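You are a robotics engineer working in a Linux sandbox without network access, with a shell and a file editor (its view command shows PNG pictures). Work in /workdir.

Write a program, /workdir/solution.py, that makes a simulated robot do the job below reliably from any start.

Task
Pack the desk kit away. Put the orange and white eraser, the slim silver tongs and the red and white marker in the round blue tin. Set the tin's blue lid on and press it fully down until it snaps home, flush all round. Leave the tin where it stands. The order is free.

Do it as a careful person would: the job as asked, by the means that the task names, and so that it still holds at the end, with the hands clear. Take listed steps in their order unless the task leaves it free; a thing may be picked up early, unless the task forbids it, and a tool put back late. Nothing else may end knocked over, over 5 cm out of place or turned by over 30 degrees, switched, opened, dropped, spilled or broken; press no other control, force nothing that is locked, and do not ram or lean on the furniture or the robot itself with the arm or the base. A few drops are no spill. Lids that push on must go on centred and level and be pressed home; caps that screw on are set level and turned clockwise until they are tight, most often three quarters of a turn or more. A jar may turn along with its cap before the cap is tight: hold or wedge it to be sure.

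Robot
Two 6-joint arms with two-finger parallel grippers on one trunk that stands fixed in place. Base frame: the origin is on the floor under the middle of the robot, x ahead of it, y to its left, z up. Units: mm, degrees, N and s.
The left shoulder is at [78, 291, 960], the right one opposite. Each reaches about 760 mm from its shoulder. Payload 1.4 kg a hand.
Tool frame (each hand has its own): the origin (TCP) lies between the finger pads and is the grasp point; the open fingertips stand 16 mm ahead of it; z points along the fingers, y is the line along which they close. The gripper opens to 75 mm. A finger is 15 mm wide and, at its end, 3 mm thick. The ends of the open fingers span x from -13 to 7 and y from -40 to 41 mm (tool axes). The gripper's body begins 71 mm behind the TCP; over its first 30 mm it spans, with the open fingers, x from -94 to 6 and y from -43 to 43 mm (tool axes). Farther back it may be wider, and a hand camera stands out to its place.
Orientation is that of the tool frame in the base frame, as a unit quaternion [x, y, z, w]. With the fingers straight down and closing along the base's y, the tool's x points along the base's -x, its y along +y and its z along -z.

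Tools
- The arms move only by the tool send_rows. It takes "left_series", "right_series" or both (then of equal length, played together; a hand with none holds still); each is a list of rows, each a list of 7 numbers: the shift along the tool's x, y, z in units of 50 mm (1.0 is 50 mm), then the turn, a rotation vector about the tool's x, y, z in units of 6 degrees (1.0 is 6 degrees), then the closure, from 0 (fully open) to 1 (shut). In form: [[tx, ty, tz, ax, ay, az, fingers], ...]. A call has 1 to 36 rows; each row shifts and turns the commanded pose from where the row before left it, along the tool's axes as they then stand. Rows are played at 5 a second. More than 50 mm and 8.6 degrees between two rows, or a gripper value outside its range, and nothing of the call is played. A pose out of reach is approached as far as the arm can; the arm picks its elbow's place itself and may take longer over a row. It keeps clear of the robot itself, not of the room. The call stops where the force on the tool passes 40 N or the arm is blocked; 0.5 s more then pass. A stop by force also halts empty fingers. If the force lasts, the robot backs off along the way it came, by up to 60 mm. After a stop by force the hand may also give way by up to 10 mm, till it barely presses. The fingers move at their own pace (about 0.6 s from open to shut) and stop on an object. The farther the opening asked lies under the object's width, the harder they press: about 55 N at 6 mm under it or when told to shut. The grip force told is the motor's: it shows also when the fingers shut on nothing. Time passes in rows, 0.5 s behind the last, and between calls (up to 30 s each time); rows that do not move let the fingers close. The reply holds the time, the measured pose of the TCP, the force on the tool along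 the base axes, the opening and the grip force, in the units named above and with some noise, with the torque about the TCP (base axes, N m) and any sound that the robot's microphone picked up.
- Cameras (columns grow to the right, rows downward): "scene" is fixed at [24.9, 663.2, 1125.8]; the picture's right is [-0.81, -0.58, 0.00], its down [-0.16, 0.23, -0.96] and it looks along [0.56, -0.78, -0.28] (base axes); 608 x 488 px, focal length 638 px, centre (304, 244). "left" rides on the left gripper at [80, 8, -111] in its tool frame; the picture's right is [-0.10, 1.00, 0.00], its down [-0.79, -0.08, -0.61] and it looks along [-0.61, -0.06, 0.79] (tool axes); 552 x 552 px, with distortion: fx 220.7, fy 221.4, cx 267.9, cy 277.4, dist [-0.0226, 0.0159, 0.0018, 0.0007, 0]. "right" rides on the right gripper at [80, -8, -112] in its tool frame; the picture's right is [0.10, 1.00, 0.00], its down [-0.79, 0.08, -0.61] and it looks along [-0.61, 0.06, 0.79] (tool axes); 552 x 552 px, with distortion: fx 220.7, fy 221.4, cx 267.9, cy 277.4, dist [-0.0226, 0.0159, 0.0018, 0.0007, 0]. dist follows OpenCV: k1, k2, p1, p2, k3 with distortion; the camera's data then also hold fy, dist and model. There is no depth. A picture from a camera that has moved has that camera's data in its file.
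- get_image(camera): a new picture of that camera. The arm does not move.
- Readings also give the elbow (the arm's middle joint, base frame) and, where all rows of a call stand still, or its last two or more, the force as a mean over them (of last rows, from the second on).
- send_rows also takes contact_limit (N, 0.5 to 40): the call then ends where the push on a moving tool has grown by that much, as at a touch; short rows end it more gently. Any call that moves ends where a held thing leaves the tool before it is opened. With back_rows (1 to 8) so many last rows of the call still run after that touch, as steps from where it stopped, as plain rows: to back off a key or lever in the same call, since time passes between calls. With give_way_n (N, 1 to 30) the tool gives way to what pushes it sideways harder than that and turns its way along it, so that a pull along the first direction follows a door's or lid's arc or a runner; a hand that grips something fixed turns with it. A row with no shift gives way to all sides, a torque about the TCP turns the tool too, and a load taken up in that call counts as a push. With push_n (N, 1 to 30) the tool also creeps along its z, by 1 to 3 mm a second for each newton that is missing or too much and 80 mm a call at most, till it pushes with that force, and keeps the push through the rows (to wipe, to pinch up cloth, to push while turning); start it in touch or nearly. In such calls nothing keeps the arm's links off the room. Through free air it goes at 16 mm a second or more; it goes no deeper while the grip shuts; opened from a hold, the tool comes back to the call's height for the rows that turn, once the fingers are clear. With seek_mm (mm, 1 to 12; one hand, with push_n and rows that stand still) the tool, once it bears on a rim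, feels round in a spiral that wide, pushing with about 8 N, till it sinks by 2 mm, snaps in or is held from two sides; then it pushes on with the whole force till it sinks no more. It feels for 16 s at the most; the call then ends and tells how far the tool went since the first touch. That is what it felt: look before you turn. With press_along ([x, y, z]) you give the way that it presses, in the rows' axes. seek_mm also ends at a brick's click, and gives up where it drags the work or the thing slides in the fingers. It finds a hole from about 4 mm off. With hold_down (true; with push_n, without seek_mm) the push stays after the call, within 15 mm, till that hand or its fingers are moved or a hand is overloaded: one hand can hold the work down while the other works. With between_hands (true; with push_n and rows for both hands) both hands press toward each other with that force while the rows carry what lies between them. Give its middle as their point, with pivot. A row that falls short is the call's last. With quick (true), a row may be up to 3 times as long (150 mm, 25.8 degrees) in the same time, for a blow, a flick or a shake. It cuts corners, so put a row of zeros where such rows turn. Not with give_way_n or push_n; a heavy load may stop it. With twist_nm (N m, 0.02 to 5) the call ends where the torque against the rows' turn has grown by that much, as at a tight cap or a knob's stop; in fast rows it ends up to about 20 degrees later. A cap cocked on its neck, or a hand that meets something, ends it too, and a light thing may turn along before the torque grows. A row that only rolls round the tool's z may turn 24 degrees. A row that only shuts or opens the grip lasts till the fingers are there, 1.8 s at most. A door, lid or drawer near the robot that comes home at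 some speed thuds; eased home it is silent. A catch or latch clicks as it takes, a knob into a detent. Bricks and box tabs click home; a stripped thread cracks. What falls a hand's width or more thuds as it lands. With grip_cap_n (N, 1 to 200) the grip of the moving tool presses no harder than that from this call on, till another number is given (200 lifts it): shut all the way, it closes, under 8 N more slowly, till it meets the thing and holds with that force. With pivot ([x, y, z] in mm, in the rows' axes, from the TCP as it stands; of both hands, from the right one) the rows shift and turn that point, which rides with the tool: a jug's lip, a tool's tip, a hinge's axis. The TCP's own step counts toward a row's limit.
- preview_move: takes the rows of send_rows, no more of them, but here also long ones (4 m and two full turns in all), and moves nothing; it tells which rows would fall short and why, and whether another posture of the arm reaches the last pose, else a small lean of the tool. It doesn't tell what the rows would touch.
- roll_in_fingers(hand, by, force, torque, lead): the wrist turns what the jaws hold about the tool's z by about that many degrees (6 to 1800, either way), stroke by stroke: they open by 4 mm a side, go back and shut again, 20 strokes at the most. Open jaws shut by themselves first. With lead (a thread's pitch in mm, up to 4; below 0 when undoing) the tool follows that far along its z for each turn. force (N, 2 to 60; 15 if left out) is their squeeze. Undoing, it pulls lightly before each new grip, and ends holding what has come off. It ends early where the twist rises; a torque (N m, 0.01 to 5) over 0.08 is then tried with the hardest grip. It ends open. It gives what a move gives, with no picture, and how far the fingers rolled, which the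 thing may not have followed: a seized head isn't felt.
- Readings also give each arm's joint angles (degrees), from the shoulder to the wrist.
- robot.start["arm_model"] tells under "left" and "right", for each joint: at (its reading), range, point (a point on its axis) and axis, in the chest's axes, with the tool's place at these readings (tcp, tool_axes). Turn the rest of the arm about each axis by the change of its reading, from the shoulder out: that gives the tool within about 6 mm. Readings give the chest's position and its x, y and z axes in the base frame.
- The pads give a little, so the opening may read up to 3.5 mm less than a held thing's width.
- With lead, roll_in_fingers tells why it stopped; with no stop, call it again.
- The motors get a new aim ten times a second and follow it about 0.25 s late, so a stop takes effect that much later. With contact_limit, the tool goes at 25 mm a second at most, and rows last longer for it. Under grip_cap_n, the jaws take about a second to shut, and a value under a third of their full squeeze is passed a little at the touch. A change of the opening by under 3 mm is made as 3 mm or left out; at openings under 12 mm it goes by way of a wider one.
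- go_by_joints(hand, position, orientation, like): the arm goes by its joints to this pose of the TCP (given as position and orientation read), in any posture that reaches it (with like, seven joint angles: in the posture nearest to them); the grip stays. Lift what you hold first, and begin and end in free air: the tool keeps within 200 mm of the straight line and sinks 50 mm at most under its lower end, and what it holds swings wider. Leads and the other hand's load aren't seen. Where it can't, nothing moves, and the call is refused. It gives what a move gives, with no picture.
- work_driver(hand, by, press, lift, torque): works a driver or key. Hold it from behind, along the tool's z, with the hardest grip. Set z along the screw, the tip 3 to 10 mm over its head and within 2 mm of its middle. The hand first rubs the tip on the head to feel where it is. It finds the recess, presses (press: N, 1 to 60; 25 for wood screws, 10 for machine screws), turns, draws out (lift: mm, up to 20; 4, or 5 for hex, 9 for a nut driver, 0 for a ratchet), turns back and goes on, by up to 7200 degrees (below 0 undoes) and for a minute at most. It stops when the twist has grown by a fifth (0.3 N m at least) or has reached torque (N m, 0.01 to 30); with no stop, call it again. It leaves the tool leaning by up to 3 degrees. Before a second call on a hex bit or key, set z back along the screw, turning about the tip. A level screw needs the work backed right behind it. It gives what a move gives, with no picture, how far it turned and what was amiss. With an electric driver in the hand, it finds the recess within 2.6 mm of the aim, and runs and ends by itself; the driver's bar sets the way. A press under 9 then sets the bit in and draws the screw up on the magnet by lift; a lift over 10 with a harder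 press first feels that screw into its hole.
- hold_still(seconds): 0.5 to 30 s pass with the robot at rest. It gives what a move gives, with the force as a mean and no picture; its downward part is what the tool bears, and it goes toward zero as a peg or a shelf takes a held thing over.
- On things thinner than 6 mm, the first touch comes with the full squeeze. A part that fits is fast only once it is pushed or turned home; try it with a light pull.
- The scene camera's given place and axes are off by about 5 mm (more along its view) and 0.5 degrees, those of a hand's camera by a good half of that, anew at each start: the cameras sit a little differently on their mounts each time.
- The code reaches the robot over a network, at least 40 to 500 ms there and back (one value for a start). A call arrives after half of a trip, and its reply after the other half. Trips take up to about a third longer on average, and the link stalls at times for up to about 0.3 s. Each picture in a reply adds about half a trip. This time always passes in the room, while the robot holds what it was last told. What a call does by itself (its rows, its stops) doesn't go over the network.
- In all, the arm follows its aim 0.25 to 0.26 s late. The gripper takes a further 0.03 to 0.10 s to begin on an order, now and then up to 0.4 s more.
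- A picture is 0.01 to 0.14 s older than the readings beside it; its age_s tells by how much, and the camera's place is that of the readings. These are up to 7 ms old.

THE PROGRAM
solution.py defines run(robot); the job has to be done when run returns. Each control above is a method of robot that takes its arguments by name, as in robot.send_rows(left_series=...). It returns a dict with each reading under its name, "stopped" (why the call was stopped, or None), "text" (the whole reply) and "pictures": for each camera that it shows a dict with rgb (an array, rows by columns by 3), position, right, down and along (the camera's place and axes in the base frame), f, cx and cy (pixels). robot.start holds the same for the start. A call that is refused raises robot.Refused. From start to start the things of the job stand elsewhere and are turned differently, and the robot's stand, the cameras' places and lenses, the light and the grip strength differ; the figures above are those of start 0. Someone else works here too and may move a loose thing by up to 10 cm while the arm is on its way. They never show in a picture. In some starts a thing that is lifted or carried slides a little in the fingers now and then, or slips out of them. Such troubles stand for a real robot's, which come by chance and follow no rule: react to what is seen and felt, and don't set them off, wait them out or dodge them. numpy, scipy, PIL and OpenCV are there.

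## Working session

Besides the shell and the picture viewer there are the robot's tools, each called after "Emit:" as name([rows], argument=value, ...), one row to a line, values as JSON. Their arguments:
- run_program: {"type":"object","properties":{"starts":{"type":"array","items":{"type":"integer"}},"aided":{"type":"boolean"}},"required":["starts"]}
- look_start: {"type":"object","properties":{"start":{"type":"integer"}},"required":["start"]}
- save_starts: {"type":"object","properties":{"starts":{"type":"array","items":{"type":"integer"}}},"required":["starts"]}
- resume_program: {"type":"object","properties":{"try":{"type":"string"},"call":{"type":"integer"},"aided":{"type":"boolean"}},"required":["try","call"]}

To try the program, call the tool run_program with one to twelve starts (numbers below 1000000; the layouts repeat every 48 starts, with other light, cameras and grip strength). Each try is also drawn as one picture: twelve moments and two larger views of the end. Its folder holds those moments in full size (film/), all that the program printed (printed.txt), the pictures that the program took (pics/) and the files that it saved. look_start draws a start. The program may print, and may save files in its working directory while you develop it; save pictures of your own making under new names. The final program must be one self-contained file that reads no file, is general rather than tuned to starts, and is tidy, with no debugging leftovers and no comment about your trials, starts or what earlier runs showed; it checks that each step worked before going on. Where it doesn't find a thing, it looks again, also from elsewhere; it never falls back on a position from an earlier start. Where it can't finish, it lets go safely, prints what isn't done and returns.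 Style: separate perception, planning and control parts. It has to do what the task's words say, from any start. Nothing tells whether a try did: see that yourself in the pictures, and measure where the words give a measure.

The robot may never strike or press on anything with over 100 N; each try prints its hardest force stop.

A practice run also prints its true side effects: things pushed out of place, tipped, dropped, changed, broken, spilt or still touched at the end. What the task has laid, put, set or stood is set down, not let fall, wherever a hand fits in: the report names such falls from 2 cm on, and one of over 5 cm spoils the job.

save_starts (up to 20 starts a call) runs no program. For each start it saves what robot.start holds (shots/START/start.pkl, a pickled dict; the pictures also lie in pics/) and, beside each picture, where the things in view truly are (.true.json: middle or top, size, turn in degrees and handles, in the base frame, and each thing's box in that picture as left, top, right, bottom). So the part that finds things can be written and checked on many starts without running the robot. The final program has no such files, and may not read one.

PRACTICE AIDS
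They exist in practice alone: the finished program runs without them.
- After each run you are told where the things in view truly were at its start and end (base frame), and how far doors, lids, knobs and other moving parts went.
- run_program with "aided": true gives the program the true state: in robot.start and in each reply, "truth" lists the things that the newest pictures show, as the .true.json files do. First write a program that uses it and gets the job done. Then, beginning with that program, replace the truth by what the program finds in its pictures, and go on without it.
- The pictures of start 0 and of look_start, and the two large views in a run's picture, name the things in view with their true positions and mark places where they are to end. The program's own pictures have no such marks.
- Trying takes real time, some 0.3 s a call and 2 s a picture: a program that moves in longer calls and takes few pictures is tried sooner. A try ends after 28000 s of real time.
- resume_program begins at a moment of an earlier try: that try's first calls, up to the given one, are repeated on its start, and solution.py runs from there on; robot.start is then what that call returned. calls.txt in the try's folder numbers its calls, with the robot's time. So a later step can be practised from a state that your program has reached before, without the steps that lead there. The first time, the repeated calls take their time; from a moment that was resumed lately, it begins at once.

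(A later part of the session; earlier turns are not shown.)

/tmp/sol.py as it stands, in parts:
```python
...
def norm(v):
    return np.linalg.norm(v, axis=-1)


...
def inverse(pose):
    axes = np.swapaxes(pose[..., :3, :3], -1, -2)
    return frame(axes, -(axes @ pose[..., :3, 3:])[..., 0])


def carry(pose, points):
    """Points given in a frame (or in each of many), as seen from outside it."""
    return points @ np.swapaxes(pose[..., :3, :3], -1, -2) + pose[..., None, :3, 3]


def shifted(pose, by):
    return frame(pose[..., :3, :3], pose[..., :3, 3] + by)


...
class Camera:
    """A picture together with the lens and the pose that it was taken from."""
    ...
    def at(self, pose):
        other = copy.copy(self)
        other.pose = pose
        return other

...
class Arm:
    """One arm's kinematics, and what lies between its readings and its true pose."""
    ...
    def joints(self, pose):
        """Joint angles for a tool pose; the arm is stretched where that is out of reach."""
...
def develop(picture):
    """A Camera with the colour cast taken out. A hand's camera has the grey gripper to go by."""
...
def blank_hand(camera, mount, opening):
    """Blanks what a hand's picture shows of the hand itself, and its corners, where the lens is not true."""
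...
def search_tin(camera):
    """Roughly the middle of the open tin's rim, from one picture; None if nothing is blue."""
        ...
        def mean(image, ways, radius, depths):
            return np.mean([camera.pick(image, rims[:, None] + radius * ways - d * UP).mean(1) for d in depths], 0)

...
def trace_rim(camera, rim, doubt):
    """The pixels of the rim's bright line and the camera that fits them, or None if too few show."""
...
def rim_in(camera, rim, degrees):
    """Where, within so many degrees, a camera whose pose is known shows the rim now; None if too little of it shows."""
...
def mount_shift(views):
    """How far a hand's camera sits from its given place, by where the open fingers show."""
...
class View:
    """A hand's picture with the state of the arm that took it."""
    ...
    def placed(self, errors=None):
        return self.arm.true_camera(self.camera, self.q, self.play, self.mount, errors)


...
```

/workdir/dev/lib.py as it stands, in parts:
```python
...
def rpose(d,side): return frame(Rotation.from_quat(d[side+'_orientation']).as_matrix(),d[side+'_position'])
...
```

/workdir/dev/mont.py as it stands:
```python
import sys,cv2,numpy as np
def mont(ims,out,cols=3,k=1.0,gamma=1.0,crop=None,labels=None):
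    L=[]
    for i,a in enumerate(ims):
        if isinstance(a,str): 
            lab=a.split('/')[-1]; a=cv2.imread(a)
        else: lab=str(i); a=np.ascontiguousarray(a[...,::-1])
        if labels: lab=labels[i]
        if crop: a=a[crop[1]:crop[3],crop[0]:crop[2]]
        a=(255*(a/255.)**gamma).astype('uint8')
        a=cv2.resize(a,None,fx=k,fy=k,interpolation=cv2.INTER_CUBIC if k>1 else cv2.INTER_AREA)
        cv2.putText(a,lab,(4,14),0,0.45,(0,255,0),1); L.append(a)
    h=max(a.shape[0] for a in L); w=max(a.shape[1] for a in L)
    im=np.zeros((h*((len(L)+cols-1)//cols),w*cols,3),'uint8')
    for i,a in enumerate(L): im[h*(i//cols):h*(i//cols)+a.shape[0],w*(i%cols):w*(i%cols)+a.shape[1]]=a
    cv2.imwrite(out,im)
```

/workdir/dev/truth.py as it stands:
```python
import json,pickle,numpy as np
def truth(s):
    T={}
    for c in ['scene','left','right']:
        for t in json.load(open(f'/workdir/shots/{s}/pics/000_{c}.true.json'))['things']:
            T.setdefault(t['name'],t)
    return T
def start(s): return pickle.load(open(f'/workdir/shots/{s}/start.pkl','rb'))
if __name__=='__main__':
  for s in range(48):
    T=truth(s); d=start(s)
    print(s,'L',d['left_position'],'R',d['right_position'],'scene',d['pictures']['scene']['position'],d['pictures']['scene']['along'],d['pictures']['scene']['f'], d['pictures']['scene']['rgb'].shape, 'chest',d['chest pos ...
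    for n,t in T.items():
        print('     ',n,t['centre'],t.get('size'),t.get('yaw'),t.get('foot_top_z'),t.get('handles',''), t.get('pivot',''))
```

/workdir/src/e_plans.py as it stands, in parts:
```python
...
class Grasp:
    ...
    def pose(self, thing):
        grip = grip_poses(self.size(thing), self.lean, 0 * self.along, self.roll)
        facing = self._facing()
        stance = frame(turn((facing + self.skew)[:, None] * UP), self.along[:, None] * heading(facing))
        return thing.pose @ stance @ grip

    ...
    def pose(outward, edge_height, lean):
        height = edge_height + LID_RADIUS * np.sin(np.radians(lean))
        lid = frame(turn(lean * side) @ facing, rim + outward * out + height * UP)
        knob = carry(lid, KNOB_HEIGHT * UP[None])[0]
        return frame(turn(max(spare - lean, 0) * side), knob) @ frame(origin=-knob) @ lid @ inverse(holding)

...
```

```bash
cd /workdir/dev; cat /workdir/runs/038_start1033/pics/006_left.json; echo; cat > raw.py <<'EOF'
"""Perception replay from the pictures of a run without a log."""
from lib import *
from PIL import Image
import os
def note(*a): pass
def pic(path):
    d=json.load(open(path[:-4]+'.json')); d['rgb']=np.array(Image.open(path).convert('RGB')); return d
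class Raw:
    def __init__(self,name):
        self.p='/workdir/runs/'+name+'/pics/'; self.s=int(name.split('start')[1])
        self.files=sorted(f for f in os.listdir(self.p) if f.endswith('.png'))
        st=start(self.s%48); self.arms={s:Arm(st,s) for s in ('left','right')}
        self.mounts={s:inverse(rpose(st,s))@Camera(st['pictures'][s]).pose for s in self.arms}
        self.T=truth(self.s%48)
    def view(self,f,opening=75.):
        side=f[4:-4]; c=develop(pic(self.p+f)); arm=self.arms[side]; m=self.mounts[side]
        q=arm.joints(c.pose@inverse(m)); blank_hand(c,shifted(m,arm.mount_shift),opening); return View(c,arm,q,np.zeros(6),m)
    def calibrate(self):
        sc=develop(pic(self.p+'000_scene.png')); rim=search_tin(sc); t=trace_rim(sc,rim,3.); rim=carry(sc.pose@inverse(t[1].pose),rim[None])[0]
        for side,doubt in (('left',12.),('right',0.)):
            arm=self.arms[side]; views=[self.view(f) for f in self.files if side in f and not f.startswith('000')][:8]; first=rim; S={}
            for i,v in enumerate(views):
                t=trace_rim(v.placed(),rim,9. if S else 15.)
                if t: S[i]=v,t[0]; rim,mis=calibrate(arm,list(S.values()),first,doubt)
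            arm.mount_shift=mount_shift(views); rim,mis=calibrate(arm,list(S.values()),first,doubt)
            print(side,rim,mis.round(2).tolist(),arm.mount_shift)
        self.rim=rim
EOF
cat > t122.py <<'EOF'
from raw import *
r=Raw('038_start1033'); r.calibrate()
sc=[f for f in r.files if 'scene' in f][1:]
t=trace_rim(develop(pic(r.p+sc[0])),r.rim,3.); print(sc[0],t is not None and len(t[0]))
for f in sc[1:]:
    x=rim_in(develop(pic(r.p+f)).at(t[1].pose),r.rim,4.) if t else None
    print(f,None if x is None else x-r.rim)
for n in ('092','096','125','129','158','161','190','194'):
    x=rim_in(r.view(n+'_left.png').placed(),r.rim,12.); print(n,None if x is None else x-r.rim)
mont([r.p+f for f in sc[:6]],'/tmp/m.png',cols=3,k=.7,gamma=.7)
EOF
python3 t122.py
```

```text
{"position": [348.2, 160.5, 1070.2], "right": [0.3771, 0.9247, -0.051], "down": [0.3524, -0.0924, 0.9313], "along": [0.8565, -0.3691, -0.3607], "f": 220.7, "cx": 267.9, "cy": 277.4, "fy": 221.4, "dist": [-0.0226, 0.0159, 0.0018, 0.0007, 0], "model": "radial", "age_s": 0.022}
left [573.9  55.3 807.6] [0.66, 0.24, 0.39, 0.3, 0.27, 0.34, 0.34, 0.45] [ 1.3 -0.3  1.6]
right [573.9  55.3 807.6] [0.26, 0.28, 0.4, 0.44, 0.51, 0.28, 0.2, 0.25] [-1.8  4.   0.1]
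089_scene.png 152
209_scene.png [-13.    6.7   0. ]
258_scene.png None
305_scene.png None
354_scene.png None
399_scene.png None
446_scene.png None
492_scene.png None
537_scene.png [-7.8  7.3  0. ]
582_scene.png None
092 [-0.3 -0.2  0. ]
096 [0.3 1.7 0. ]
125 [ 0.1 -0.3  0. ]
129 [0.5 1.3 0. ]
158 [-0.4 -1.   0. ]
161 [0.7 0.9 0. ]
190 [-0.4 -0.8  0. ]
194 [0.7 1.3 0. ]
```

View /tmp/m.png

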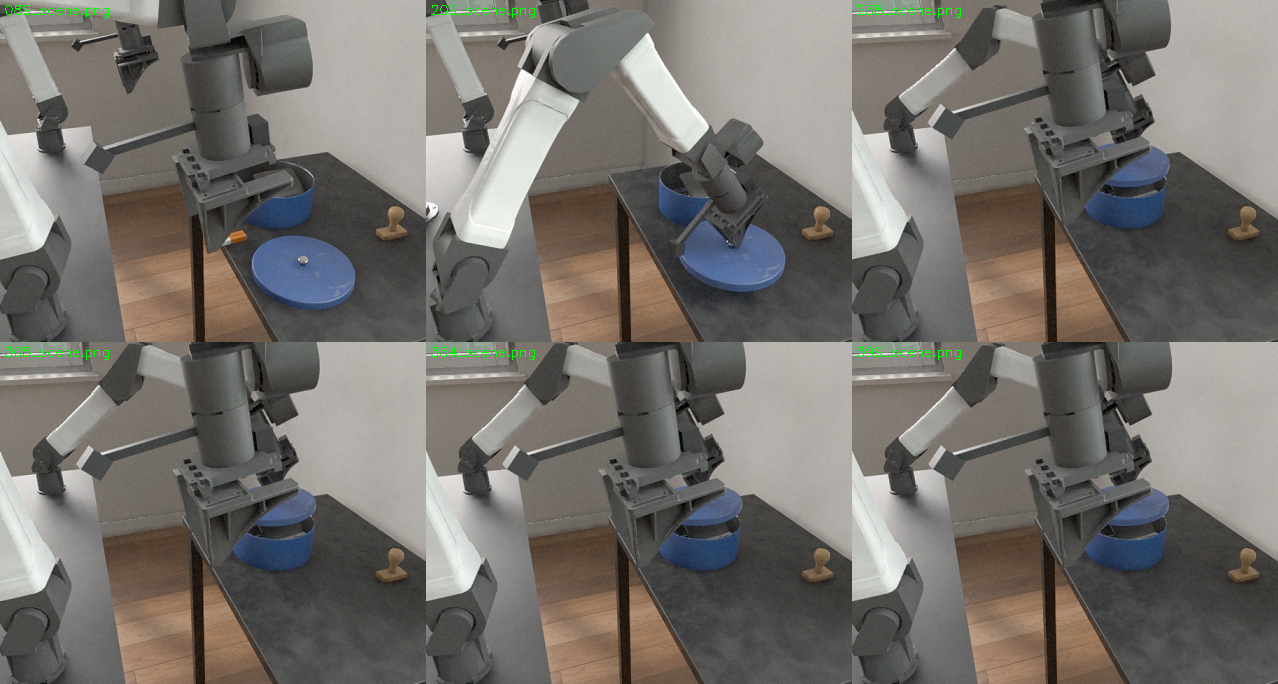

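```bash
cd /workdir/dev; cat > t123.py <<'EOF'
import pickle,glob,numpy as np
n=0
for p in sorted(glob.glob('/workdir/runs/*/log.pkl')):
    try: D=pickle.load(open(p,'rb'))
    except Exception as e: continue
    L=D['log'] if isinstance(D,dict) else None
    if not L: continue
    n+=1; out=[]
    for name in ('stamp tin','lid','rubber stamp'):
        c=[(e['tag'],np.array(e['truth'][name]['centre'])) for e in L if name in e.get('truth',{})]
        for (t0,a),(t1,b) in zip(c,c[1:]):
            if np.linalg.norm((a-b)[:2])>(6 if name!='lid' else 15) and (name!='lid' or (abs(a[2]-742)<2 and abs(b[2]-742)<2 and not t0.startswith('hover'))): out.append((name,t0,t1,(b-a).tolist()))
    if out: print(p.split('/')[-2],out)
print(n)
EOF
python3 t123.py | cut -c1-260
```

```text
018_start20 [('stamp tin', 'on lid', 'pressed lid', [-9.0, -5.0, 0.0])]
018_start35 [('stamp tin', 'on lid', 'pressed lid', [-15.0, -7.0, 0.0])]
018_start41 [('stamp tin', 'on lid', 'pressed lid', [-6.0, -3.0, 0.0])]
029_start249 [('stamp tin', 'hover tongs', 'locate tongs', [17.0, -5.0, 0.0]), ('stamp tin', 'locate tongs', 'hover tongs', [1.0, 6.0, 0.0]), ('stamp tin', 'hover tongs', 'held tongs', [-22.0, 8.0, 3.0]), ('stamp tin', 'held tongs', 'set tongs', [-50.0, -121.0
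033_start249 [('stamp tin', 'hover tongs', 'inside tongs', [-9.0, 32.0, 0.0]), ('stamp tin', 'hover tongs', 'locate tongs', [-8.0, 18.0, 0.0])]
033_start297 [('stamp tin', 'hover tongs', 'inside tongs', [-13.0, 30.0, 0.0]), ('stamp tin', 'hover tongs', 'inside tongs', [-32.0, 75.0, 0.0])]
033_start345 [('stamp tin', 'hover tongs', 'inside tongs', [-7.0, 30.0, 0.0]), ('stamp tin', 'hover tongs', 'locate tongs', [-11.0, 17.0, 0.0]), ('stamp tin', 'hover tongs', 'inside tongs', [-19.0, 36.0, 0.0])]
035_start293 [('stamp tin', 'hover eraser', 'held eraser', [11.0, 5.0, 0.0])]
168
```

```bash
cd /workdir; for s in 1034 1035; do ls runs/038_start$s/pics | grep png | tr '\n' ' ' | sed 's/.png//g'; echo; done; sed -n 108,150p runs/038_start1034/calls.txt | tr '\n' ';'; ls runs/038_start1034/film
```

```text
000_left 000_right 000_scene 006_left 009_left 013_left 016_left 020_left 023_left 027_left 030_left 034_left 037_left 041_left 047_right 051_right 054_right 058_right 061_right 065_right 068_right 072_right 076_right 079_right 083_scene 087_left 090_left 097_right 129_left 137_left 153_left 157_left 160_left 163_left 168_left 191_left 195_left 199_left 224_left 228_left 234_right 244_scene 268_right 271_right 274_right 
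000_left 000_right 000_scene 006_scene 009_left 013_left 017_left 020_left 024_left 027_left 031_left 035_left 039_left 043_left 046_left 050_left 054_left 057_left 061_left 065_left 069_left 072_left 075_left 081_right 085_right 088_right 092_right 095_right 098_right 102_right 105_right 109_right 112_right 116_scene 119_left 122_left 129_right 156_left 159_left 164_left 190_left 193_left 198_left 220_left 223_left 230_right 240_scene 264_right 267_right 270_right 
108 205.1 s send_rows;109 205.9 s send_rows;110 205.9 s get_image;111 206.8 s send_rows;112 207.6 s send_rows;113 208.4 s send_rows;114 209.2 s send_rows;115 210.0 s send_rows;116 210.8 s send_rows;117 210.8 s get_image;118 220.6 s send_rows;119 221.4 s send_rows;120 222.2 s send_rows;121 223.6 s send_rows;122 228.4 s send_rows;123 230.0 s send_rows;124 231.3 s send_rows;125 233.8 s send_rows;126 235.6 s send_rows;127 237.8 s send_rows;128 238.6 s send_rows;129 242.0 s send_rows;130 242.7 s send_rows;131 242.8 s get_image;132 247.5 s send_rows;133 248.2 s send_rows;134 248.3 s get_image;135 253.2 s send_rows;136 254.0 s send_rows;137 254.0 s get_image;138 256.1 s send_rows;139 256.9 s send_rows;140 256.9 s get_image;141 266.7 s send_rows;142 269.3 s send_rows;143 270.0 s send_rows;144 270.1 s get_image;145 273.4 s send_rows;146 274.2 s send_rows;147 276.8 s send_rows;148 278.4 s send_rows;149 279.1 s send_rows;150 280.4 s send_rows;00_0s.png
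01_20s.png
02_44s.png
03_72s.png
04_107s.png
05_150s.png
06_185s.png
07_221s.png
08_267s.png
09_331s.png
10_390s.png
11_437s.png
```

```bash
cd /workdir/dev; python3 - <<'EOF'
from mont import mont
import json
p='/workdir/runs/038_start1034/'
mont([p+'film/05_150s.png',p+'film/06_185s.png',p+'film/07_221s.png']+[p+'pics/'+n+'.png' for n in ('097_right','129_left','137_left','153_left','157_left')],'/tmp/m.png',cols=4,k=.6,gamma=.7)
for n in ('097_right','129_left','137_left','153_left','157_left'): print(n,json.load(open(p+'pics/'+n+'.json'))['position'])
EOF
sed -n 72,121p /workdir/runs/038_start1034/calls.txt | tr '\n' ';' | sed 's/send_rows/S/g; s/get_image/IMG/g'
```

```text
097_right [357.4, -241.7, 817.5]
129_left [457.8, 62.0, 1008.1]
137_left [454.9, 53.9, 1007.0]
153_left [336.9, -138.0, 1051.6]
157_left [409.4, -28.7, 976.4]
72 113.8 s S;73 113.8 s IMG;74 117.5 s S;75 118.3 s S;76 118.3 s IMG;77 150.2 s S;78 150.9 s S;79 152.3 s S;80 155.9 s S;81 156.7 s S;82 156.7 s IMG;83 158.6 s S;84 159.5 s S;85 161.5 s S;86 162.8 s S;87 163.6 s S;88 164.8 s S;89 166.8 s S;90 174.5 s S;91 175.3 s S;92 176.1 s S;93 178.9 s S;94 179.7 s S;95 180.5 s S;96 182.8 s S;97 184.6 s S;98 186.4 s S;99 188.5 s S;100 190.7 s S;101 191.5 s S;102 194.3 s S;103 196.7 s S;104 197.5 s S;105 198.4 s S;106 199.1 s S;107 204.4 s S;108 205.1 s S;109 205.9 s S;110 205.9 s IMG;111 206.8 s S;112 207.6 s S;113 208.4 s S;114 209.2 s S;115 210.0 s S;116 210.8 s S;117 210.8 s IMG;118 220.6 s S;119 221.4 s S;120 222.2 s S;121 223.6 s S;
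```

View /tmp/m.png

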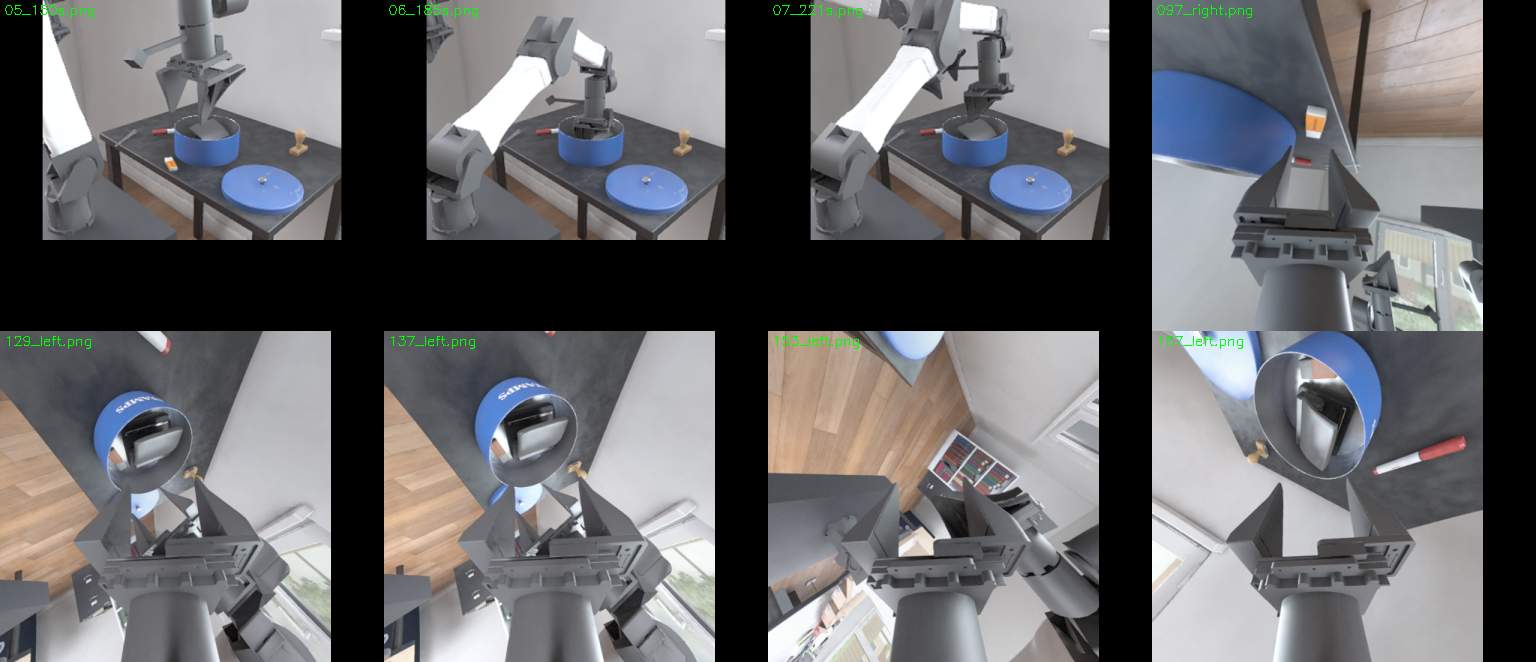

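```bash
cd /workdir; cat > solution.py <<'EOF'
def run(robot):
    s=robot.start
    print(s.get('text'))
    print([k for k in s])
EOF
```

```text
(no output)
```

Emit:
resume_program(try="038_start1034", call=104)

```text
start 1034: the program ran to its end; ended at 198 s after 0 calls; force stops 0; side effects: none; picture: runs/040_start1034/film.png
truly, at the start (base frame, mm): eraser middle [433.0, -99.0, 731.0], turned 64.0 degrees; stamp tin middle [570.0, -108.0, 767.0], turned 180.0 degrees; stamp tongs middle [441.0, 141.0, 726.0], turned 114.0 degrees; marker pen middle [583.0, 71.0, 734.0], turned 151.0 degrees; lid middle [520.0, -348.0, 742.0], turned 180.0 degrees; stamp tongs leg middle [450.0, 145.0, 731.0], turned to -0.0 degrees (shut 0.0, open 4.0); hole punch lever middle [590.0, -98.0, 787.0], turned to -0.0 degrees (shut 0.0, open 16.0); hole punch middle [590.0, -108.0, 748.0], turned 180.0 degrees
truly, at the end (base frame, mm): eraser middle [506.0, -132.0, 735.0], turned -72.0 degrees; stamp tin middle [568.0, -109.0, 767.0], turned 180.0 degrees; stamp tongs middle [441.0, 141.0, 726.0], turned 114.0 degrees; marker pen middle [583.0, 71.0, 734.0], turned 151.0 degrees; lid middle [520.0, -348.0, 742.0], turned 180.0 degrees; hole punch lever middle [589.0, -99.0, 787.0], turned to -0.0 degrees (shut 0.0, open 16.0); hole punch middle [589.0, -109.0, 748.0], turned 180.0 degrees; stamp tongs leg middle [450.0, 145.0, 731.0], turned to -0.0 degrees (shut 0.0, open 4.0); rubber stamp middle [770.0, -308.0, 764.0], turned 180.0 degrees
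truly, parts that move: stamp tongs leg turns from 0 (shut) to 4 (open) degrees: -0 at the start, -0 to -0 on the way, -0 at the end; hole punch lever turns from 0 (shut) to 16 (open) degrees: -0 at the start, -0 to -0 on the way, -0 at the end
time: 197.5
left_position: [275.2, 340.9, 998.6]
left_orientation: [0.0, 0.993, -0.001, 0.119]
left_wrist_force: [2.1, -0.5, 0.3]
left_torque: [-0.02, -0.04, 0.04]
left_opening: 75.0
left_finger_force: 0.0
left_joint angles: [-10.7, -14.4, 0.0, 112.0, 68.9, 87.4, -10.4]
left_elbow: [15.1, 292.1, 1215.9]
right_position: [506.1, -120.1, 873.0]
right_orientation: [0.556, 0.83, -0.04, -0.009]
right_wrist_force: [3.3, 1.0, 1.6]
right_torque: [0.0, 0.05, -0.07]
right_opening: 74.8
right_finger_force: 0.1
right_joint angles: [17.5, 60.6, 0.0, 37.7, 86.0, 92.1, 85.3]
right_elbow: [298.0, -225.0, 1089.9]
right hand out of reach, approached as far as the arm can: row 1 (row 1: joint 4 at its end (1 is at the shoulder); short by 23.0 mm and 2.0 degrees)
right joints allow a turn about the tool's z of: [30.0, 0.0]
chest position: [-0.0, 0.1, 960.0]
chest axes: [[1.0, 0.0, 0.0], [0.0, 1.0, 0.0], [0.0, 0.0, 1.0]]
['stopped', 'text', 'time', 'left_position', 'left_orientation', 'left_wrist_force', 'left_torque', 'left_opening', 'left_finger_force', 'left_joint angles', 'left_elbow', 'right_position', 'right_orientation', 'right_wrist_force', 'right_torque', 'right_opening', 'right_finger_force', 'right_joint angles', 'right_elbow', 'right hand out of reach, approached as far as the arm can', "right joints allow a turn about the tool's z of", 'chest position', 'chest axes', 'pictures', 'arm_model']
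```

```bash
cd /workdir; awk '{printf "%s:%s%s ", $1, $2-p, ($4=="get_image"?"I":""); p=$2}' runs/038_start1035/calls.txt; echo; cd dev; python3 - <<'EOF'
from lib import *
print(Arm(start(0),'left').limits.T, Arm(start(0),'right').limits.T)
EOF
```

```text
1:3.4 2:0.8 3:2.6 4:0.8 5:0.1I 6:3.9 7:0.7 8:0.1I 9:4.5 10:0.8 11:0.1I 12:3.5 13:0.8 14:0.1I 15:3.6 16:0.7 17:0.1I 18:2.4 19:0.8 20:0.1I 21:2.4 22:0.8 23:0I 24:3.3 25:0.7 26:0.1I 27:5.5 28:0.8 29:0.1I 30:32.2 31:0.8 32:0.1I 33:3.3 34:0.8 35:0.1I 36:3.5 37:0.8 38:0.1I 39:4.4 40:0.8 41:0I 42:3.9 43:0.8 44:0.1I 45:3.6 46:0.8 47:0.1I 48:4.8 49:0.8 50:0.1I 51:5 52:0.8 53:0I 54:32.3 55:0.7 56:0.1I 57:1.5 58:0.8 59:0.1I 60:2.5 61:0.8 62:0I 63:4 64:0.7 65:3.3 66:0.8 67:0.1I 68:4.7 69:0.8 70:0.1I 71:2.8 72:0.8 73:0I 74:3.4 75:0.8 76:0.1I 77:2.1 78:0.7 79:0.1I 80:2.2 81:0.7 82:0.1I 83:3.2 84:0.7 85:0.1I 86:3.1 87:0.8 88:0.1I 89:6.2 90:0.7 91:0.1I 92:2.7 93:0.8 94:0.1I 95:21.8 96:0.8 97:0.1I 98:4.9 99:0.8 100:0.1I 101:3.7 102:0.8 103:0.1I 104:34.2 105:0.8 106:1.4 107:3.9 108:0.8 109:0I 110:2 111:0.8 112:0.8 113:2 114:1.4 115:0.8 116:1.2 117:2 118:6.7 119:0.7 120:2.5 121:2 122:1.1 123:1.5 124:2.2 125:1.4 126:0.8 127:3 128:1.6 129:4.6 130:0.8 131:4.7 132:0.8 133:0I 134:3.8 135:0.8 136:0I 137:10 138:3.3 139:0.8 140:0.1I 141:2.9 142:0.8 143:2.4 144:0.9 145:1 146:1.3 147:1.8 148:6.6 149:0.8 150:1.5 151:0.8 152:0.8 153:0.8 154:2.6 155:1.2 156:1.4 157:1.4 158:1.9 159:0.8 160:3 161:2 162:3.1 163:0.8 164:0I 165:3.7 166:0.8 167:0.1I 168:7.6 169:3.2 170:0.8 171:0I 172:2.4 173:0.8 174:2 175:1.4 176:0.8 177:1.3 178:2.2 179:5.7 180:0.8 181:1.8 182:1.8 183:1.2 184:1.4 185:1.4 186:2.2 187:0.8 188:3 189:2 190:3.1 191:0.8 192:0.1I 193:3.7 194:0.8 195:0.1I 196:6.4 197:0.7 198:1.4 199:3.9 200:0.7 201:0.1I 202:2.6 203:0.8 204:0.8 205:0.8 206:0.8 207:2.2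 208:1.4 209:0.8 210:2 211:0.1I 212:3.5 213:0.8 214:1 215:0.8 216:1.8 217:0.9 218:1 219:1 220:1 221:0.8 222:1 223:2.2 224:0.8 225:1 226:1 227:1 228:1 229:1.3 230:1.4 231:1.8 232:1.7 233:0.8 234:0I 235:1.7 236:0.8 237:0.1I 238:1.7 239:0.8 240:0.1I 241:7.5 242:0.7 
[[-148.  -88.    2.  -88.    2. -118.]
 [ 173.  118.  175.   88.  178.  118.]] [[-148.  -88.    2.  -88.    2. -118.]
 [ 173.  118.  175.   88.  178.  118.]]
```

View /workdir/runs/038_start1035/film.png

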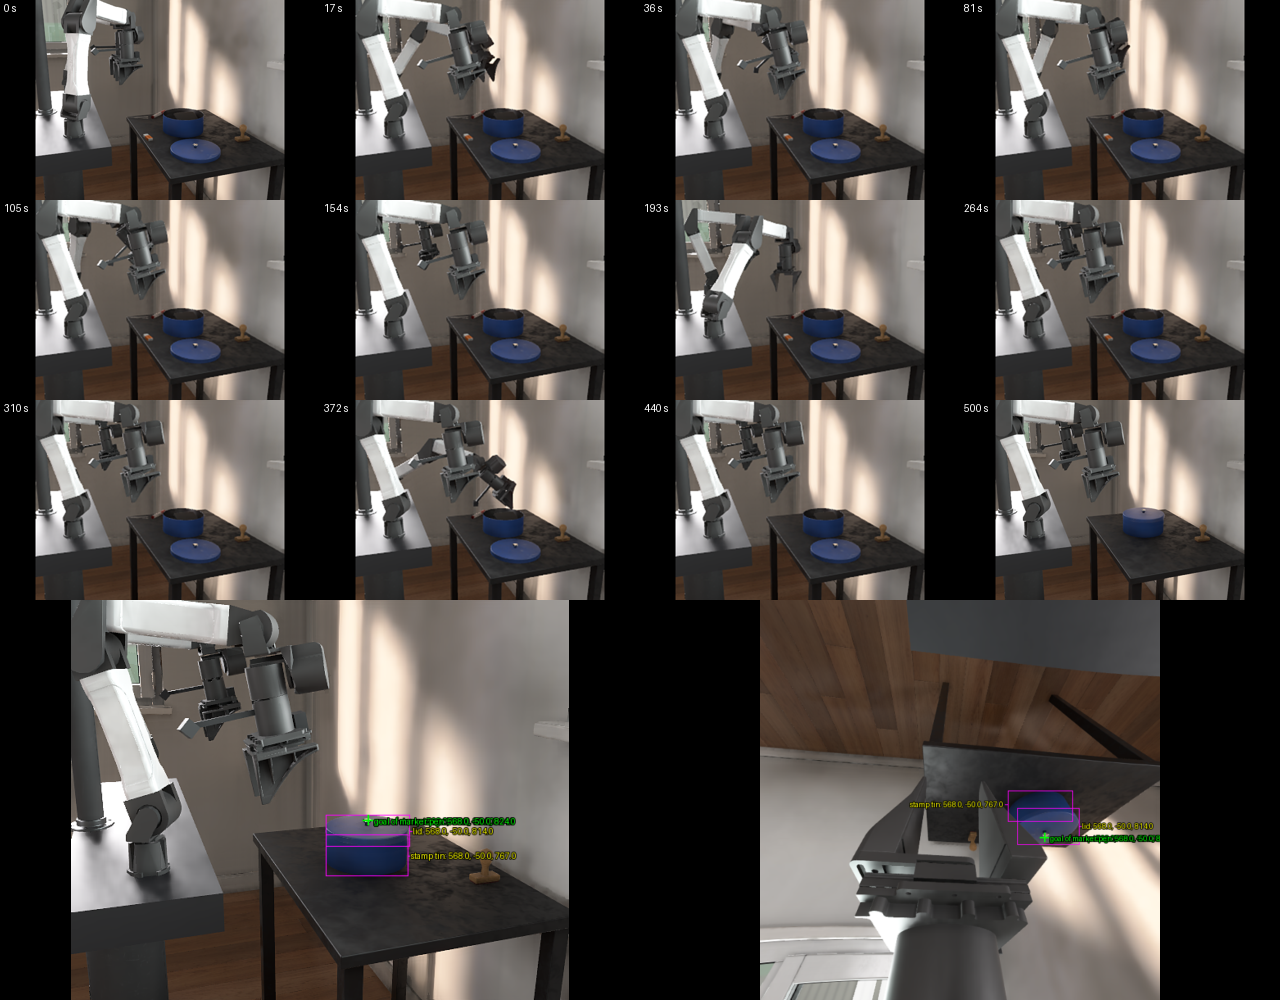

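Emit:
resume_program(try="038_start1035", call=144)

```text
start 1035: the program ran to its end; ended at 342 s after 0 calls; force stops 1, the hardest at 40 N; side effects: none; picture: runs/041_start1035/film.png
truly, at the start (base frame, mm): eraser middle [376.0, -96.0, 731.0], turned 96.0 degrees; stamp tin middle [568.0, -50.0, 767.0], turned 180.0 degrees; stamp tongs middle [404.0, 206.0, 726.0], turned 64.0 degrees; marker pen middle [531.0, 209.0, 734.0], turned 40.0 degrees; lid middle [518.0, -290.0, 742.0], turned 180.0 degrees; stamp tongs leg middle [413.0, 201.0, 731.0], turned to -0.0 degrees (shut 0.0, open 4.0); hole punch lever middle [588.0, -40.0, 787.0], turned to -0.0 degrees (shut 0.0, open 16.0); hole punch middle [588.0, -50.0, 748.0], turned 180.0 degrees
truly, at the end (base frame, mm): eraser middle [576.0, -118.0, 735.0], turned 174.0 degrees; stamp tin middle [568.0, -50.0, 767.0], turned 180.0 degrees; stamp tongs middle [407.0, 205.0, 726.0], turned 64.0 degrees; marker pen middle [531.0, 209.0, 734.0], turned 40.0 degrees; lid middle [518.0, -290.0, 742.0], turned 180.0 degrees; stamp tongs leg middle [416.0, 201.0, 731.0], turned to -0.0 degrees (shut 0.0, open 4.0); hole punch lever middle [588.0, -40.0, 787.0], turned to -0.0 degrees (shut 0.0, open 16.0); hole punch middle [588.0, -50.0, 748.0], turned 180.0 degrees
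truly, parts that move: stamp tongs leg turns from 0 (shut) to 4 (open) degrees: -0 at the start, -0 to 0.1 on the way, -0 at the end; hole punch lever turns from 0 (shut) to 16 (open) degrees: -0 at the start, -0 to -0 on the way, -0 at the end
time: 342.4
left_position: [411.3, 202.5, 744.7]
left_orientation: [0.228, 0.893, -0.084, 0.379]
left_wrist_force: [1.2, -0.7, -3.0]
left_mean force: [-8.74, 2.93, 19.42]
left_torque: [0.07, 0.17, 0.02]
left_opening: 11.0
left_finger_force: 7.5
left_joint angles: [12.3, 30.7, 0.0, 146.6, -42.1, 79.8, -12.0]
left_elbow: [211.1, 267.1, 1187.0]
right_position: [235.5, -374.9, 1001.3]
right_orientation: [0.008, 0.998, 0.012, 0.065]
right_wrist_force: [0.0, 0.4, -0.6]
right_mean force: [1.36, -0.22, 1.14]
right_torque: [0.01, 0.02, 0.01]
right_opening: 75.0
right_finger_force: 0.2
right_joint angles: [-21.9, -14.4, 0.0, 111.4, 76.6, 86.0, -20.8]
right_elbow: [18.0, -282.9, 1216.0]
left joints allow a turn about the tool's z of: [110.0, -130.0]
chest position: [0.1, 0.0, 959.9]
chest axes: [[1.0, 0.0, 0.0], [0.0, 1.0, 0.0], [0.0, 0.0, 1.0]]
stops so far: 1, the hardest at 40 N
stopped in row 1 (left hand): the force on the tool passed its limit at 40 N (the readings are from after the stop); the commanded pose is now the measured one
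['stopped', 'text', 'time', 'left_position', 'left_orientation', 'left_wrist_force', 'left_mean force', 'left_torque', 'left_opening', 'left_finger_force', 'left_joint angles', 'left_elbow', 'right_position', 'right_orientation', 'right_wrist_force', 'right_mean force', 'right_torque', 'right_opening', 'right_finger_force', 'right_joint angles', 'right_elbow', "left joints allow a turn about the tool's z of", 'chest position', 'chest axes', 'stops so far', 'stopped in row 1 (left hand)', 'pictures', 'arm_model']
```

```bash
cd /workdir; grep -v ' aim ' runs/039_start1035/log.txt | cut -c1-200 | head -60; echo; grep -v ' aim ' runs/039_start1033/log.txt | grep -v '  fit' | cut -c1-200 | sed -n '20,45p'
```

```text
[45 #29] cal left [622.2  54.9 754.5] [-1.  -2.4  1.4]
[52 #32]   fit [8] [0.3]
[57 #35]   fit [8, 9] [0.29, 0.27]
[61 #38]   fit [8, 9, 10] [0.29, 0.27, 0.22]
[65 #41]   fit [8, 9, 10, 11] [0.31, 0.32, 0.25, 0.31]
[69 #44]   fit [8, 9, 10, 11, 12] [0.31, 0.35, 0.31, 0.33, 0.35]
[72 #47]   fit [8, 9, 10, 11, 12, 13] [0.31, 0.36, 0.4, 0.36, 0.33, 0.34]
[77 #50]   fit [8, 9, 10, 11, 12, 13, 14] [0.3, 0.35, 0.38, 0.4, 0.33, 0.37, 0.37]
[81 #53]   fit [8, 9, 10, 11, 12, 13, 14, 15] [0.31, 0.34, 0.43, 0.37, 0.36, 0.41, 0.35, 0.33]
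[81 #53]   fit [8, 9, 10, 11, 12, 13, 14, 15] [0.31, 0.34, 0.43, 0.37, 0.36, 0.41, 0.35, 0.33]
[81 #53]   fit [8, 9, 10, 11, 12, 13, 14, 15, 0, 1, 2, 3, 6] [0.39, 0.28, 0.44, 0.42, 0.35, 0.39, 0.37, 0.33, 0.32, 0.34, 0.29, 0.34, 0.41]
[81 #53] cal left [601.9  -5.4 805.3] [-1.  -2.4  1.4]
[108 #67]   fit [0] [0.22]
[113 #70]   fit [0, 1] [0.25, 0.3]
[117 #73]   fit [0, 1, 2] [0.26, 0.3, 0.24]
[121 #76]   fit [0, 1, 2, 3] [0.31, 0.31, 0.37, 0.33]
[124 #79]   fit [0, 1, 2, 3, 4] [0.34, 0.32, 0.32, 0.39, 0.37]
[127 #82]   fit [0, 1, 2, 3, 4, 5] [0.32, 0.32, 0.32, 0.43, 0.44, 0.3]
[131 #85]   fit [0, 1, 2, 3, 4, 5, 6] [0.3, 0.31, 0.34, 0.44, 0.44, 0.29, 0.29]
[134 #88]   fit [0, 1, 2, 3, 4, 5, 6, 7] [0.27, 0.31, 0.39, 0.49, 0.44, 0.27, 0.31, 0.32]
[134 #88]   fit [0, 1, 2, 3, 4, 5, 6, 7] [0.3, 0.3, 0.36, 0.5, 0.43, 0.26, 0.33, 0.28]
[134 #88]   fit [0, 1, 2, 3, 4, 5, 6, 7] [0.32, 0.31, 0.36, 0.5, 0.43, 0.26, 0.33, 0.29]
[134 #88] cal right [601.9  -5.4 805.3] [-2.3  0.5  1.4]
[144 #94] found eraser 0.89
[144 #94] found tongs 0.76
[144 #94] found marker 0.89
[174 #103] tin [-0.4 -1.3  0. ] [0.2 0.6 0. ]
[174 #103] plan right 3.0 Grasp(crosswise=False, lean=array([-10.1]), along=array([15.9]), roll=array([-6.4]), skew=array([2.6]), side=array([1.]), margin=array([11.6]))
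[174 #103] plan left 3.7 Grasp(crosswise=False, lean=array([18.5]), along=array([20.]), roll=array([-2.2]), skew=array([-2.5]), side=array([0.4]), margin=array([10.2]))
[210 #109] recheck 0.77 (np.float64(0.79), array([0. , 2.2]), np.float64(-1.6)) (np.float64(0.79), array([-0. ,  2.2]), np.float64(-1.6))
[210 #109]    truth hover: true-prior [ 6.2 -0.4] true-seen [ 4.  -0.1]
[216 #113] down [2.4 0.1 1.2]
[218 #115] shut 21.4 [1.8 0.4 1.7]
[221 #118]    truth held eraser true-model(out,left,up) [2.3 4.6 0.9] tilt 1 model tilt 0.34 z [774.0, 786.0]
[221 #118] release 2.22 air 0.0 [  4.9 -65.9 -53.4]
[233 #122] lower -6.0 [ 1.5 -0.7 -0.7]
[234 #123] lower 2.0 [-0.2 -1.6 -2.8]
[235 #124] lower 10.0 [-2.2 -0.7 -8.5]
[238 #125] lower 18.0 [ -4.3   0.1 -13.7]
[238 #126]    truth set eraser true-model(out,left,up) [-2.9  2.9  2.5] tilt 40 model tilt 47.26 z [729.0, 780.0]
[261 #138] tin [-0.5 -1.5  0. ] [0.  0.8 0. ]
[261 #138]    areas 0.0 1347.75
[261 #138]    seen in tin True
[261 #138]    inside eraser [  8.4 -68.5 -75. ] yaw 177.0 tilt 0 [729.0, 741.0] (seen)
[261 #138] plan left 0.62 Grasp(crosswise=False, lean=array([39.1]), along=array([-20.2]), roll=array([-0.7]), skew=array([0.8]), side=array([0.2]), margin=array([11.6]))
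[274 #142] recheck 0.77 (np.float64(0.79), array([0.8, 0.7]), np.float64(0.4)) (np.float64(0.79), array([0.8, 0.7]), np.float64(0.4))
[274 #142]    truth hover: true-prior [-3.2 -5.3] true-seen [-2.7 -4.3]
[280 #145] down [ 2.1 -1.2  1.5]
[282 #147] shut 6.9 [-4.9 -1.8  1.6]
[286 #150]    truth held tongs true-model(out,left,up) [4.8 3.2 0.3] tilt 1 model tilt 2.37 z [775.0, 778.0]
[286 #150] release 0.11 air 0.0 [-12.6 -34.4 -33.5]
[297 #154] lower -6.0 [ 1.1  0.6 -0.5]
[298 #155] lower 2.0 [-0.4  2.1 -2.2]
[299 #156] lower 10.0 [-1.7  2.8 -4.5]
[301 #157] lower 18.0 [-3.1  3.1 -9. ]
[301 #158]    truth set tongs true-model(out,left,up) [-0.8  0.5  4.5] tilt 9 model tilt 9.8 z [764.0, 776.0]
[317 #168] tin [-0.5 -1.4  0. ] [0.3 0.7 0. ]
[317 #168]    areas 1761.75
[317 #168]    seen in tin True
[317 #168]    inside eraser [  8.4 -68.5 -75. ] yaw 177.0 tilt 0 [729.0, 741.0] (seen)

[222 #107] tin [-0.2 -1.7  0. ] [0.9 0.3 0. ]
[222 #107]    areas 0.0 1678.5
[222 #107]    seen in tin True
[222 #107]    inside eraser [  8.  -77.2 -75. ] yaw -170.0 tilt 0 [729.0, 741.0] (seen)
[222 #107] plan left 0.4 Grasp(crosswise=False, lean=array([32.4]), along=array([6.1]), roll=array([0.2]), skew=array([0.3]), side=array([0.2]), margin=array([13.1]))
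[237 #111] recheck 0.77 (np.float64(0.79), array([ 0.3, -0.7]), np.float64(0.4)) (np.float64(0.79), array([ 0.3, -0.7]), np.float64(0.4))
[237 #111]    truth hover: true-prior [ 0.9 -1.6] true-seen [ 1.6 -1.5]
[244 #113] down [-0.5  0.1  1.7]
[246 #115] shut 0.0 [-0.9  0.5  1.4]
[246 #115] TROUBLE tongs the fingers did not close on it [-574.4  -55.1 -809.1]
[265 #125] tin [ 0.  -1.5  0. ] [0.8 0.1 0. ]
[265 #125]    areas 0.0
[265 #125]    areas 0.0
[265 #125]    seen in tin False
[265 #125]    inside eraser [  8.  -77.2 -75. ] yaw -170.0 tilt 0 [729.0, 741.0] (seen)
[275 #131] locate tongs 0.87 [455.8 192.7 727.6]
[275 #131] plan left 0.41 Grasp(crosswise=False, lean=array([33.9]), along=array([6.9]), roll=array([0.7]), skew=array([-0.7]), side=array([0.3]), margin=array([14.]))
[290 #135] recheck 0.77 (np.float64(0.79), array([-0.5, -2.5]), np.float64(-0.2)) (np.float64(0.79), array([-0.4, -2.6]), np.float64(-0.2))
[290 #135]    truth hover: true-prior [ 0.3 -0.7] true-seen [ 2.6 -1.8]
[296 #137] down [0.7 0.1 1.9]
[299 #139] shut 7.0 [0.3 1.1 1.9]
[303 #142]    truth held tongs true-model(out,left,up) [-0.6  3.4  1.6] tilt 1 model tilt 0.77 z [774.0, 777.0]
[303 #142] release 0.16 air 0.0 [  5.5 -37.2 -33.6]
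[315 #146] lower -6.0 [ 0.8 -0.7  0.9]
[316 #147] lower 2.0 [ 0.6  0.3 -0.5]
[318 #148] lower 10.0 [-0.   0.6 -3.9]
```

```bash
cd /workdir/dev; cat > t124.py <<'EOF'
from raw import *
from multiprocessing import Pool
seen={}
for p in sorted(glob.glob('/workdir/runs/*/pics/000_scene.png')): seen[int(p.split('start')[1].split('/')[0])]=p
items=list(seen.items())+[(1035,'/workdir/runs/038_start1035/pics/006_scene.png')]
def f(it):
    s,p=it; sc=develop(pic(p)); T=truth(s%48); t0=np.r_[T['stamp tin']['centre'][:2],810.]
    rim=search_tin(sc)
    if rim is None: return s,None,None,0,sc.rgb.mean()
    t=trace_rim(sc,rim,3.)
    return s,rim-t0,t and carry(sc.pose@inverse(t[1].pose),rim[None])[0]-t0,t and len(t[0]),sc.rgb.mean()
with Pool(2) as P: R=P.map(f,items)
print(len(R))
for s,a,b,n,m in R:
    if b is None or norm(b)>18 or norm(a)>30: print(s,a,b,n,round(m))
B=np.array([r[2] for r in R if r[2] is not None and norm(r[2])<40]); print(B.mean(0),B.std(0),np.percentile([r[3] for r in R if r[3]],[0,5,25,50]))
EOF
python3 t124.py; python3 - <<'EOF'
import sys; sys.path.insert(0,'/workdir/dev')
from mont import mont
p='/workdir/runs/038_start1035/pics/'
mont([p+'000_scene.png',p+'006_scene.png',p+'009_left.png'],'/tmp/m.png',cols=3,k=.85,gamma=.7)
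EOF
```

```text
125
2 [ 33. -56. -40.] [-0.3 -5.5 -2. ] 201 88
5 [ 21. -23. -17.] [ 1.2 -6.7 -3. ] 180 92
9 [ -1. -39. -15.] [-3.6 -9.7 -2.6] 195 91
83 [ 17. -20.  -9.] [ 22.9 -31.8 -13.7] 144 101
96 [ -4. -21. -24.] [ -6.8  -8.  -18.9] 194 136
148 [  0. -13.   4.] [ -1.2 -18.4   2.7] 201 98
185 [ 26.  49. -19.] [-0.5 -0.4 -0.8] 147 93
171 [ 24.  -4. -10.] [ 14.7 -15.2  -4.6] 167 101
243 [ 19. -34.   2.] [ 11.2 -21.3   7.8] 175 99
247 [  3.  39. -12.] [-3.3 11.6  2. ] 199 114
248 [ 16.  27. -16.] [ 5.5 10.8 -4.4] 213 108
251 [ 21. -25.  -3.] [ 6.5 -0.1  4.7] 215 107
256 [  4.  55. -10.] [-3.3 23.7  1.6] 224 111
257 [ 8. 25.  7.] [-10.2 -12.   21.5] 129 95
293 [ 8.  6. -7.] [ 14.8  -1.8 -11.3] 202 89
329 [ 12.  48. -24.] [ 1.8 -8.  -8.6] 162 109
290 [ 25. -25. -16.] [4.6 1.9 6.4] 199 100
435 [ 14. -39. -22.] [ 2.  -5.9 -2.2] 211 99
449 [  8.  33. -10.] [-13.5   1.3   0.5] 164 105
1032 [ -4. -11.  -5.] [ -0.3 -22.   -9.4] 169 105
1035 [ 32.  77. -34.] None None 112
1035 [ 32.  79. -36.] [ 54.7 105.9 -55.9] 127 112
[-0.  -2.7 -1.6] [6.2 7.3 5.9] [127.  144.4 183.  202.5]
```

View /tmp/m.png

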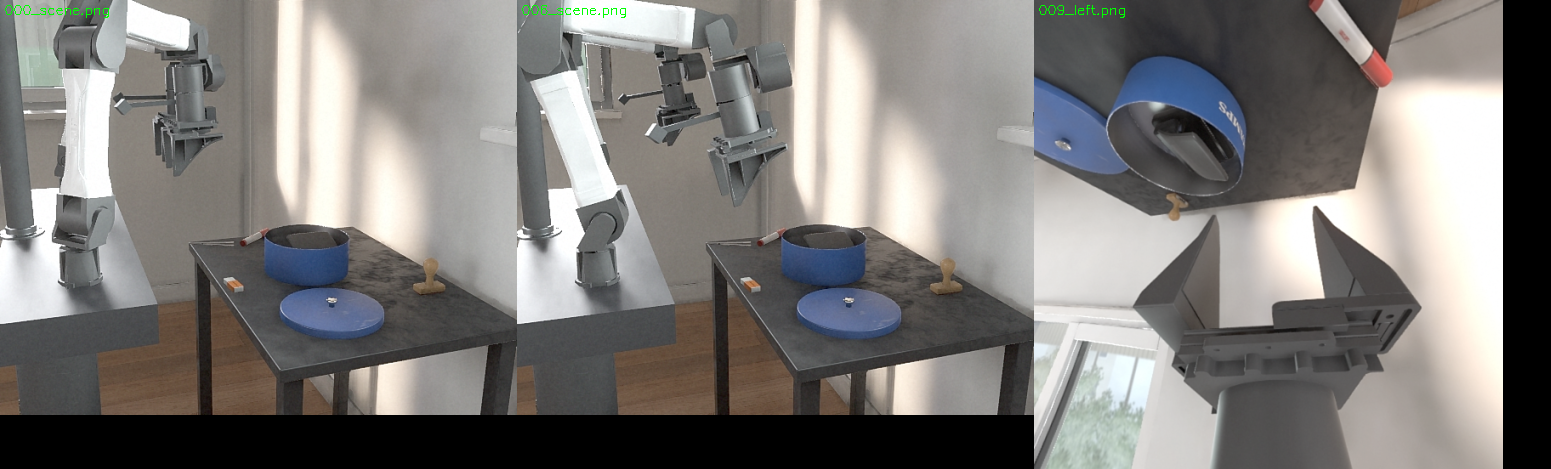

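```bash
cd /workdir/dev; cat > t125.py <<'EOF'
from lib import *
R=[];seen=set()
for p in sorted(glob.glob('/workdir/runs/0[23]*/log.pkl')):
    s=int(p.split('start')[1].split('/')[0])
    if s in seen: continue
    D=pickle.load(open(p,'rb'))
    if 'arms' not in D or len(D['arms']['left'][0])!=18: continue
    T=truth(s%48); k=D['log'][-1].get('known',{}).get('stamp tin',T['stamp tin']); off=D['rim']-np.r_[k['centre'][:2],810.]
    seen.add(s)
    ch=np.array(D['start']['chest position'])
    R.append(np.r_[s,s%48,off,D['arms']['left'][0][6:9]-off,D['arms']['right'][0][6:9]-off,ch-[0,0,960]])
R=np.array(R); R=R[np.argsort(R[:,1])]
print(R[:60]); print(len(R),R[:,2:].mean(0),R[:,2:].std(0),(R[:,5:8]-R[:,8:11]).std(0))
EOF
python3 t125.py
```

```text
Traceback (most recent call last):
  File "/workdir/dev/t125.py", line 11, in <module>
    R.append(np.r_[s,s%48,off,D['arms']['left'][0][6:9]-off,D['arms']['right'][0][6:9]-off,ch-[0,0,960]])
                                                            ~~~~~~~~~^^^^^^^^^
KeyError: 'right'
```

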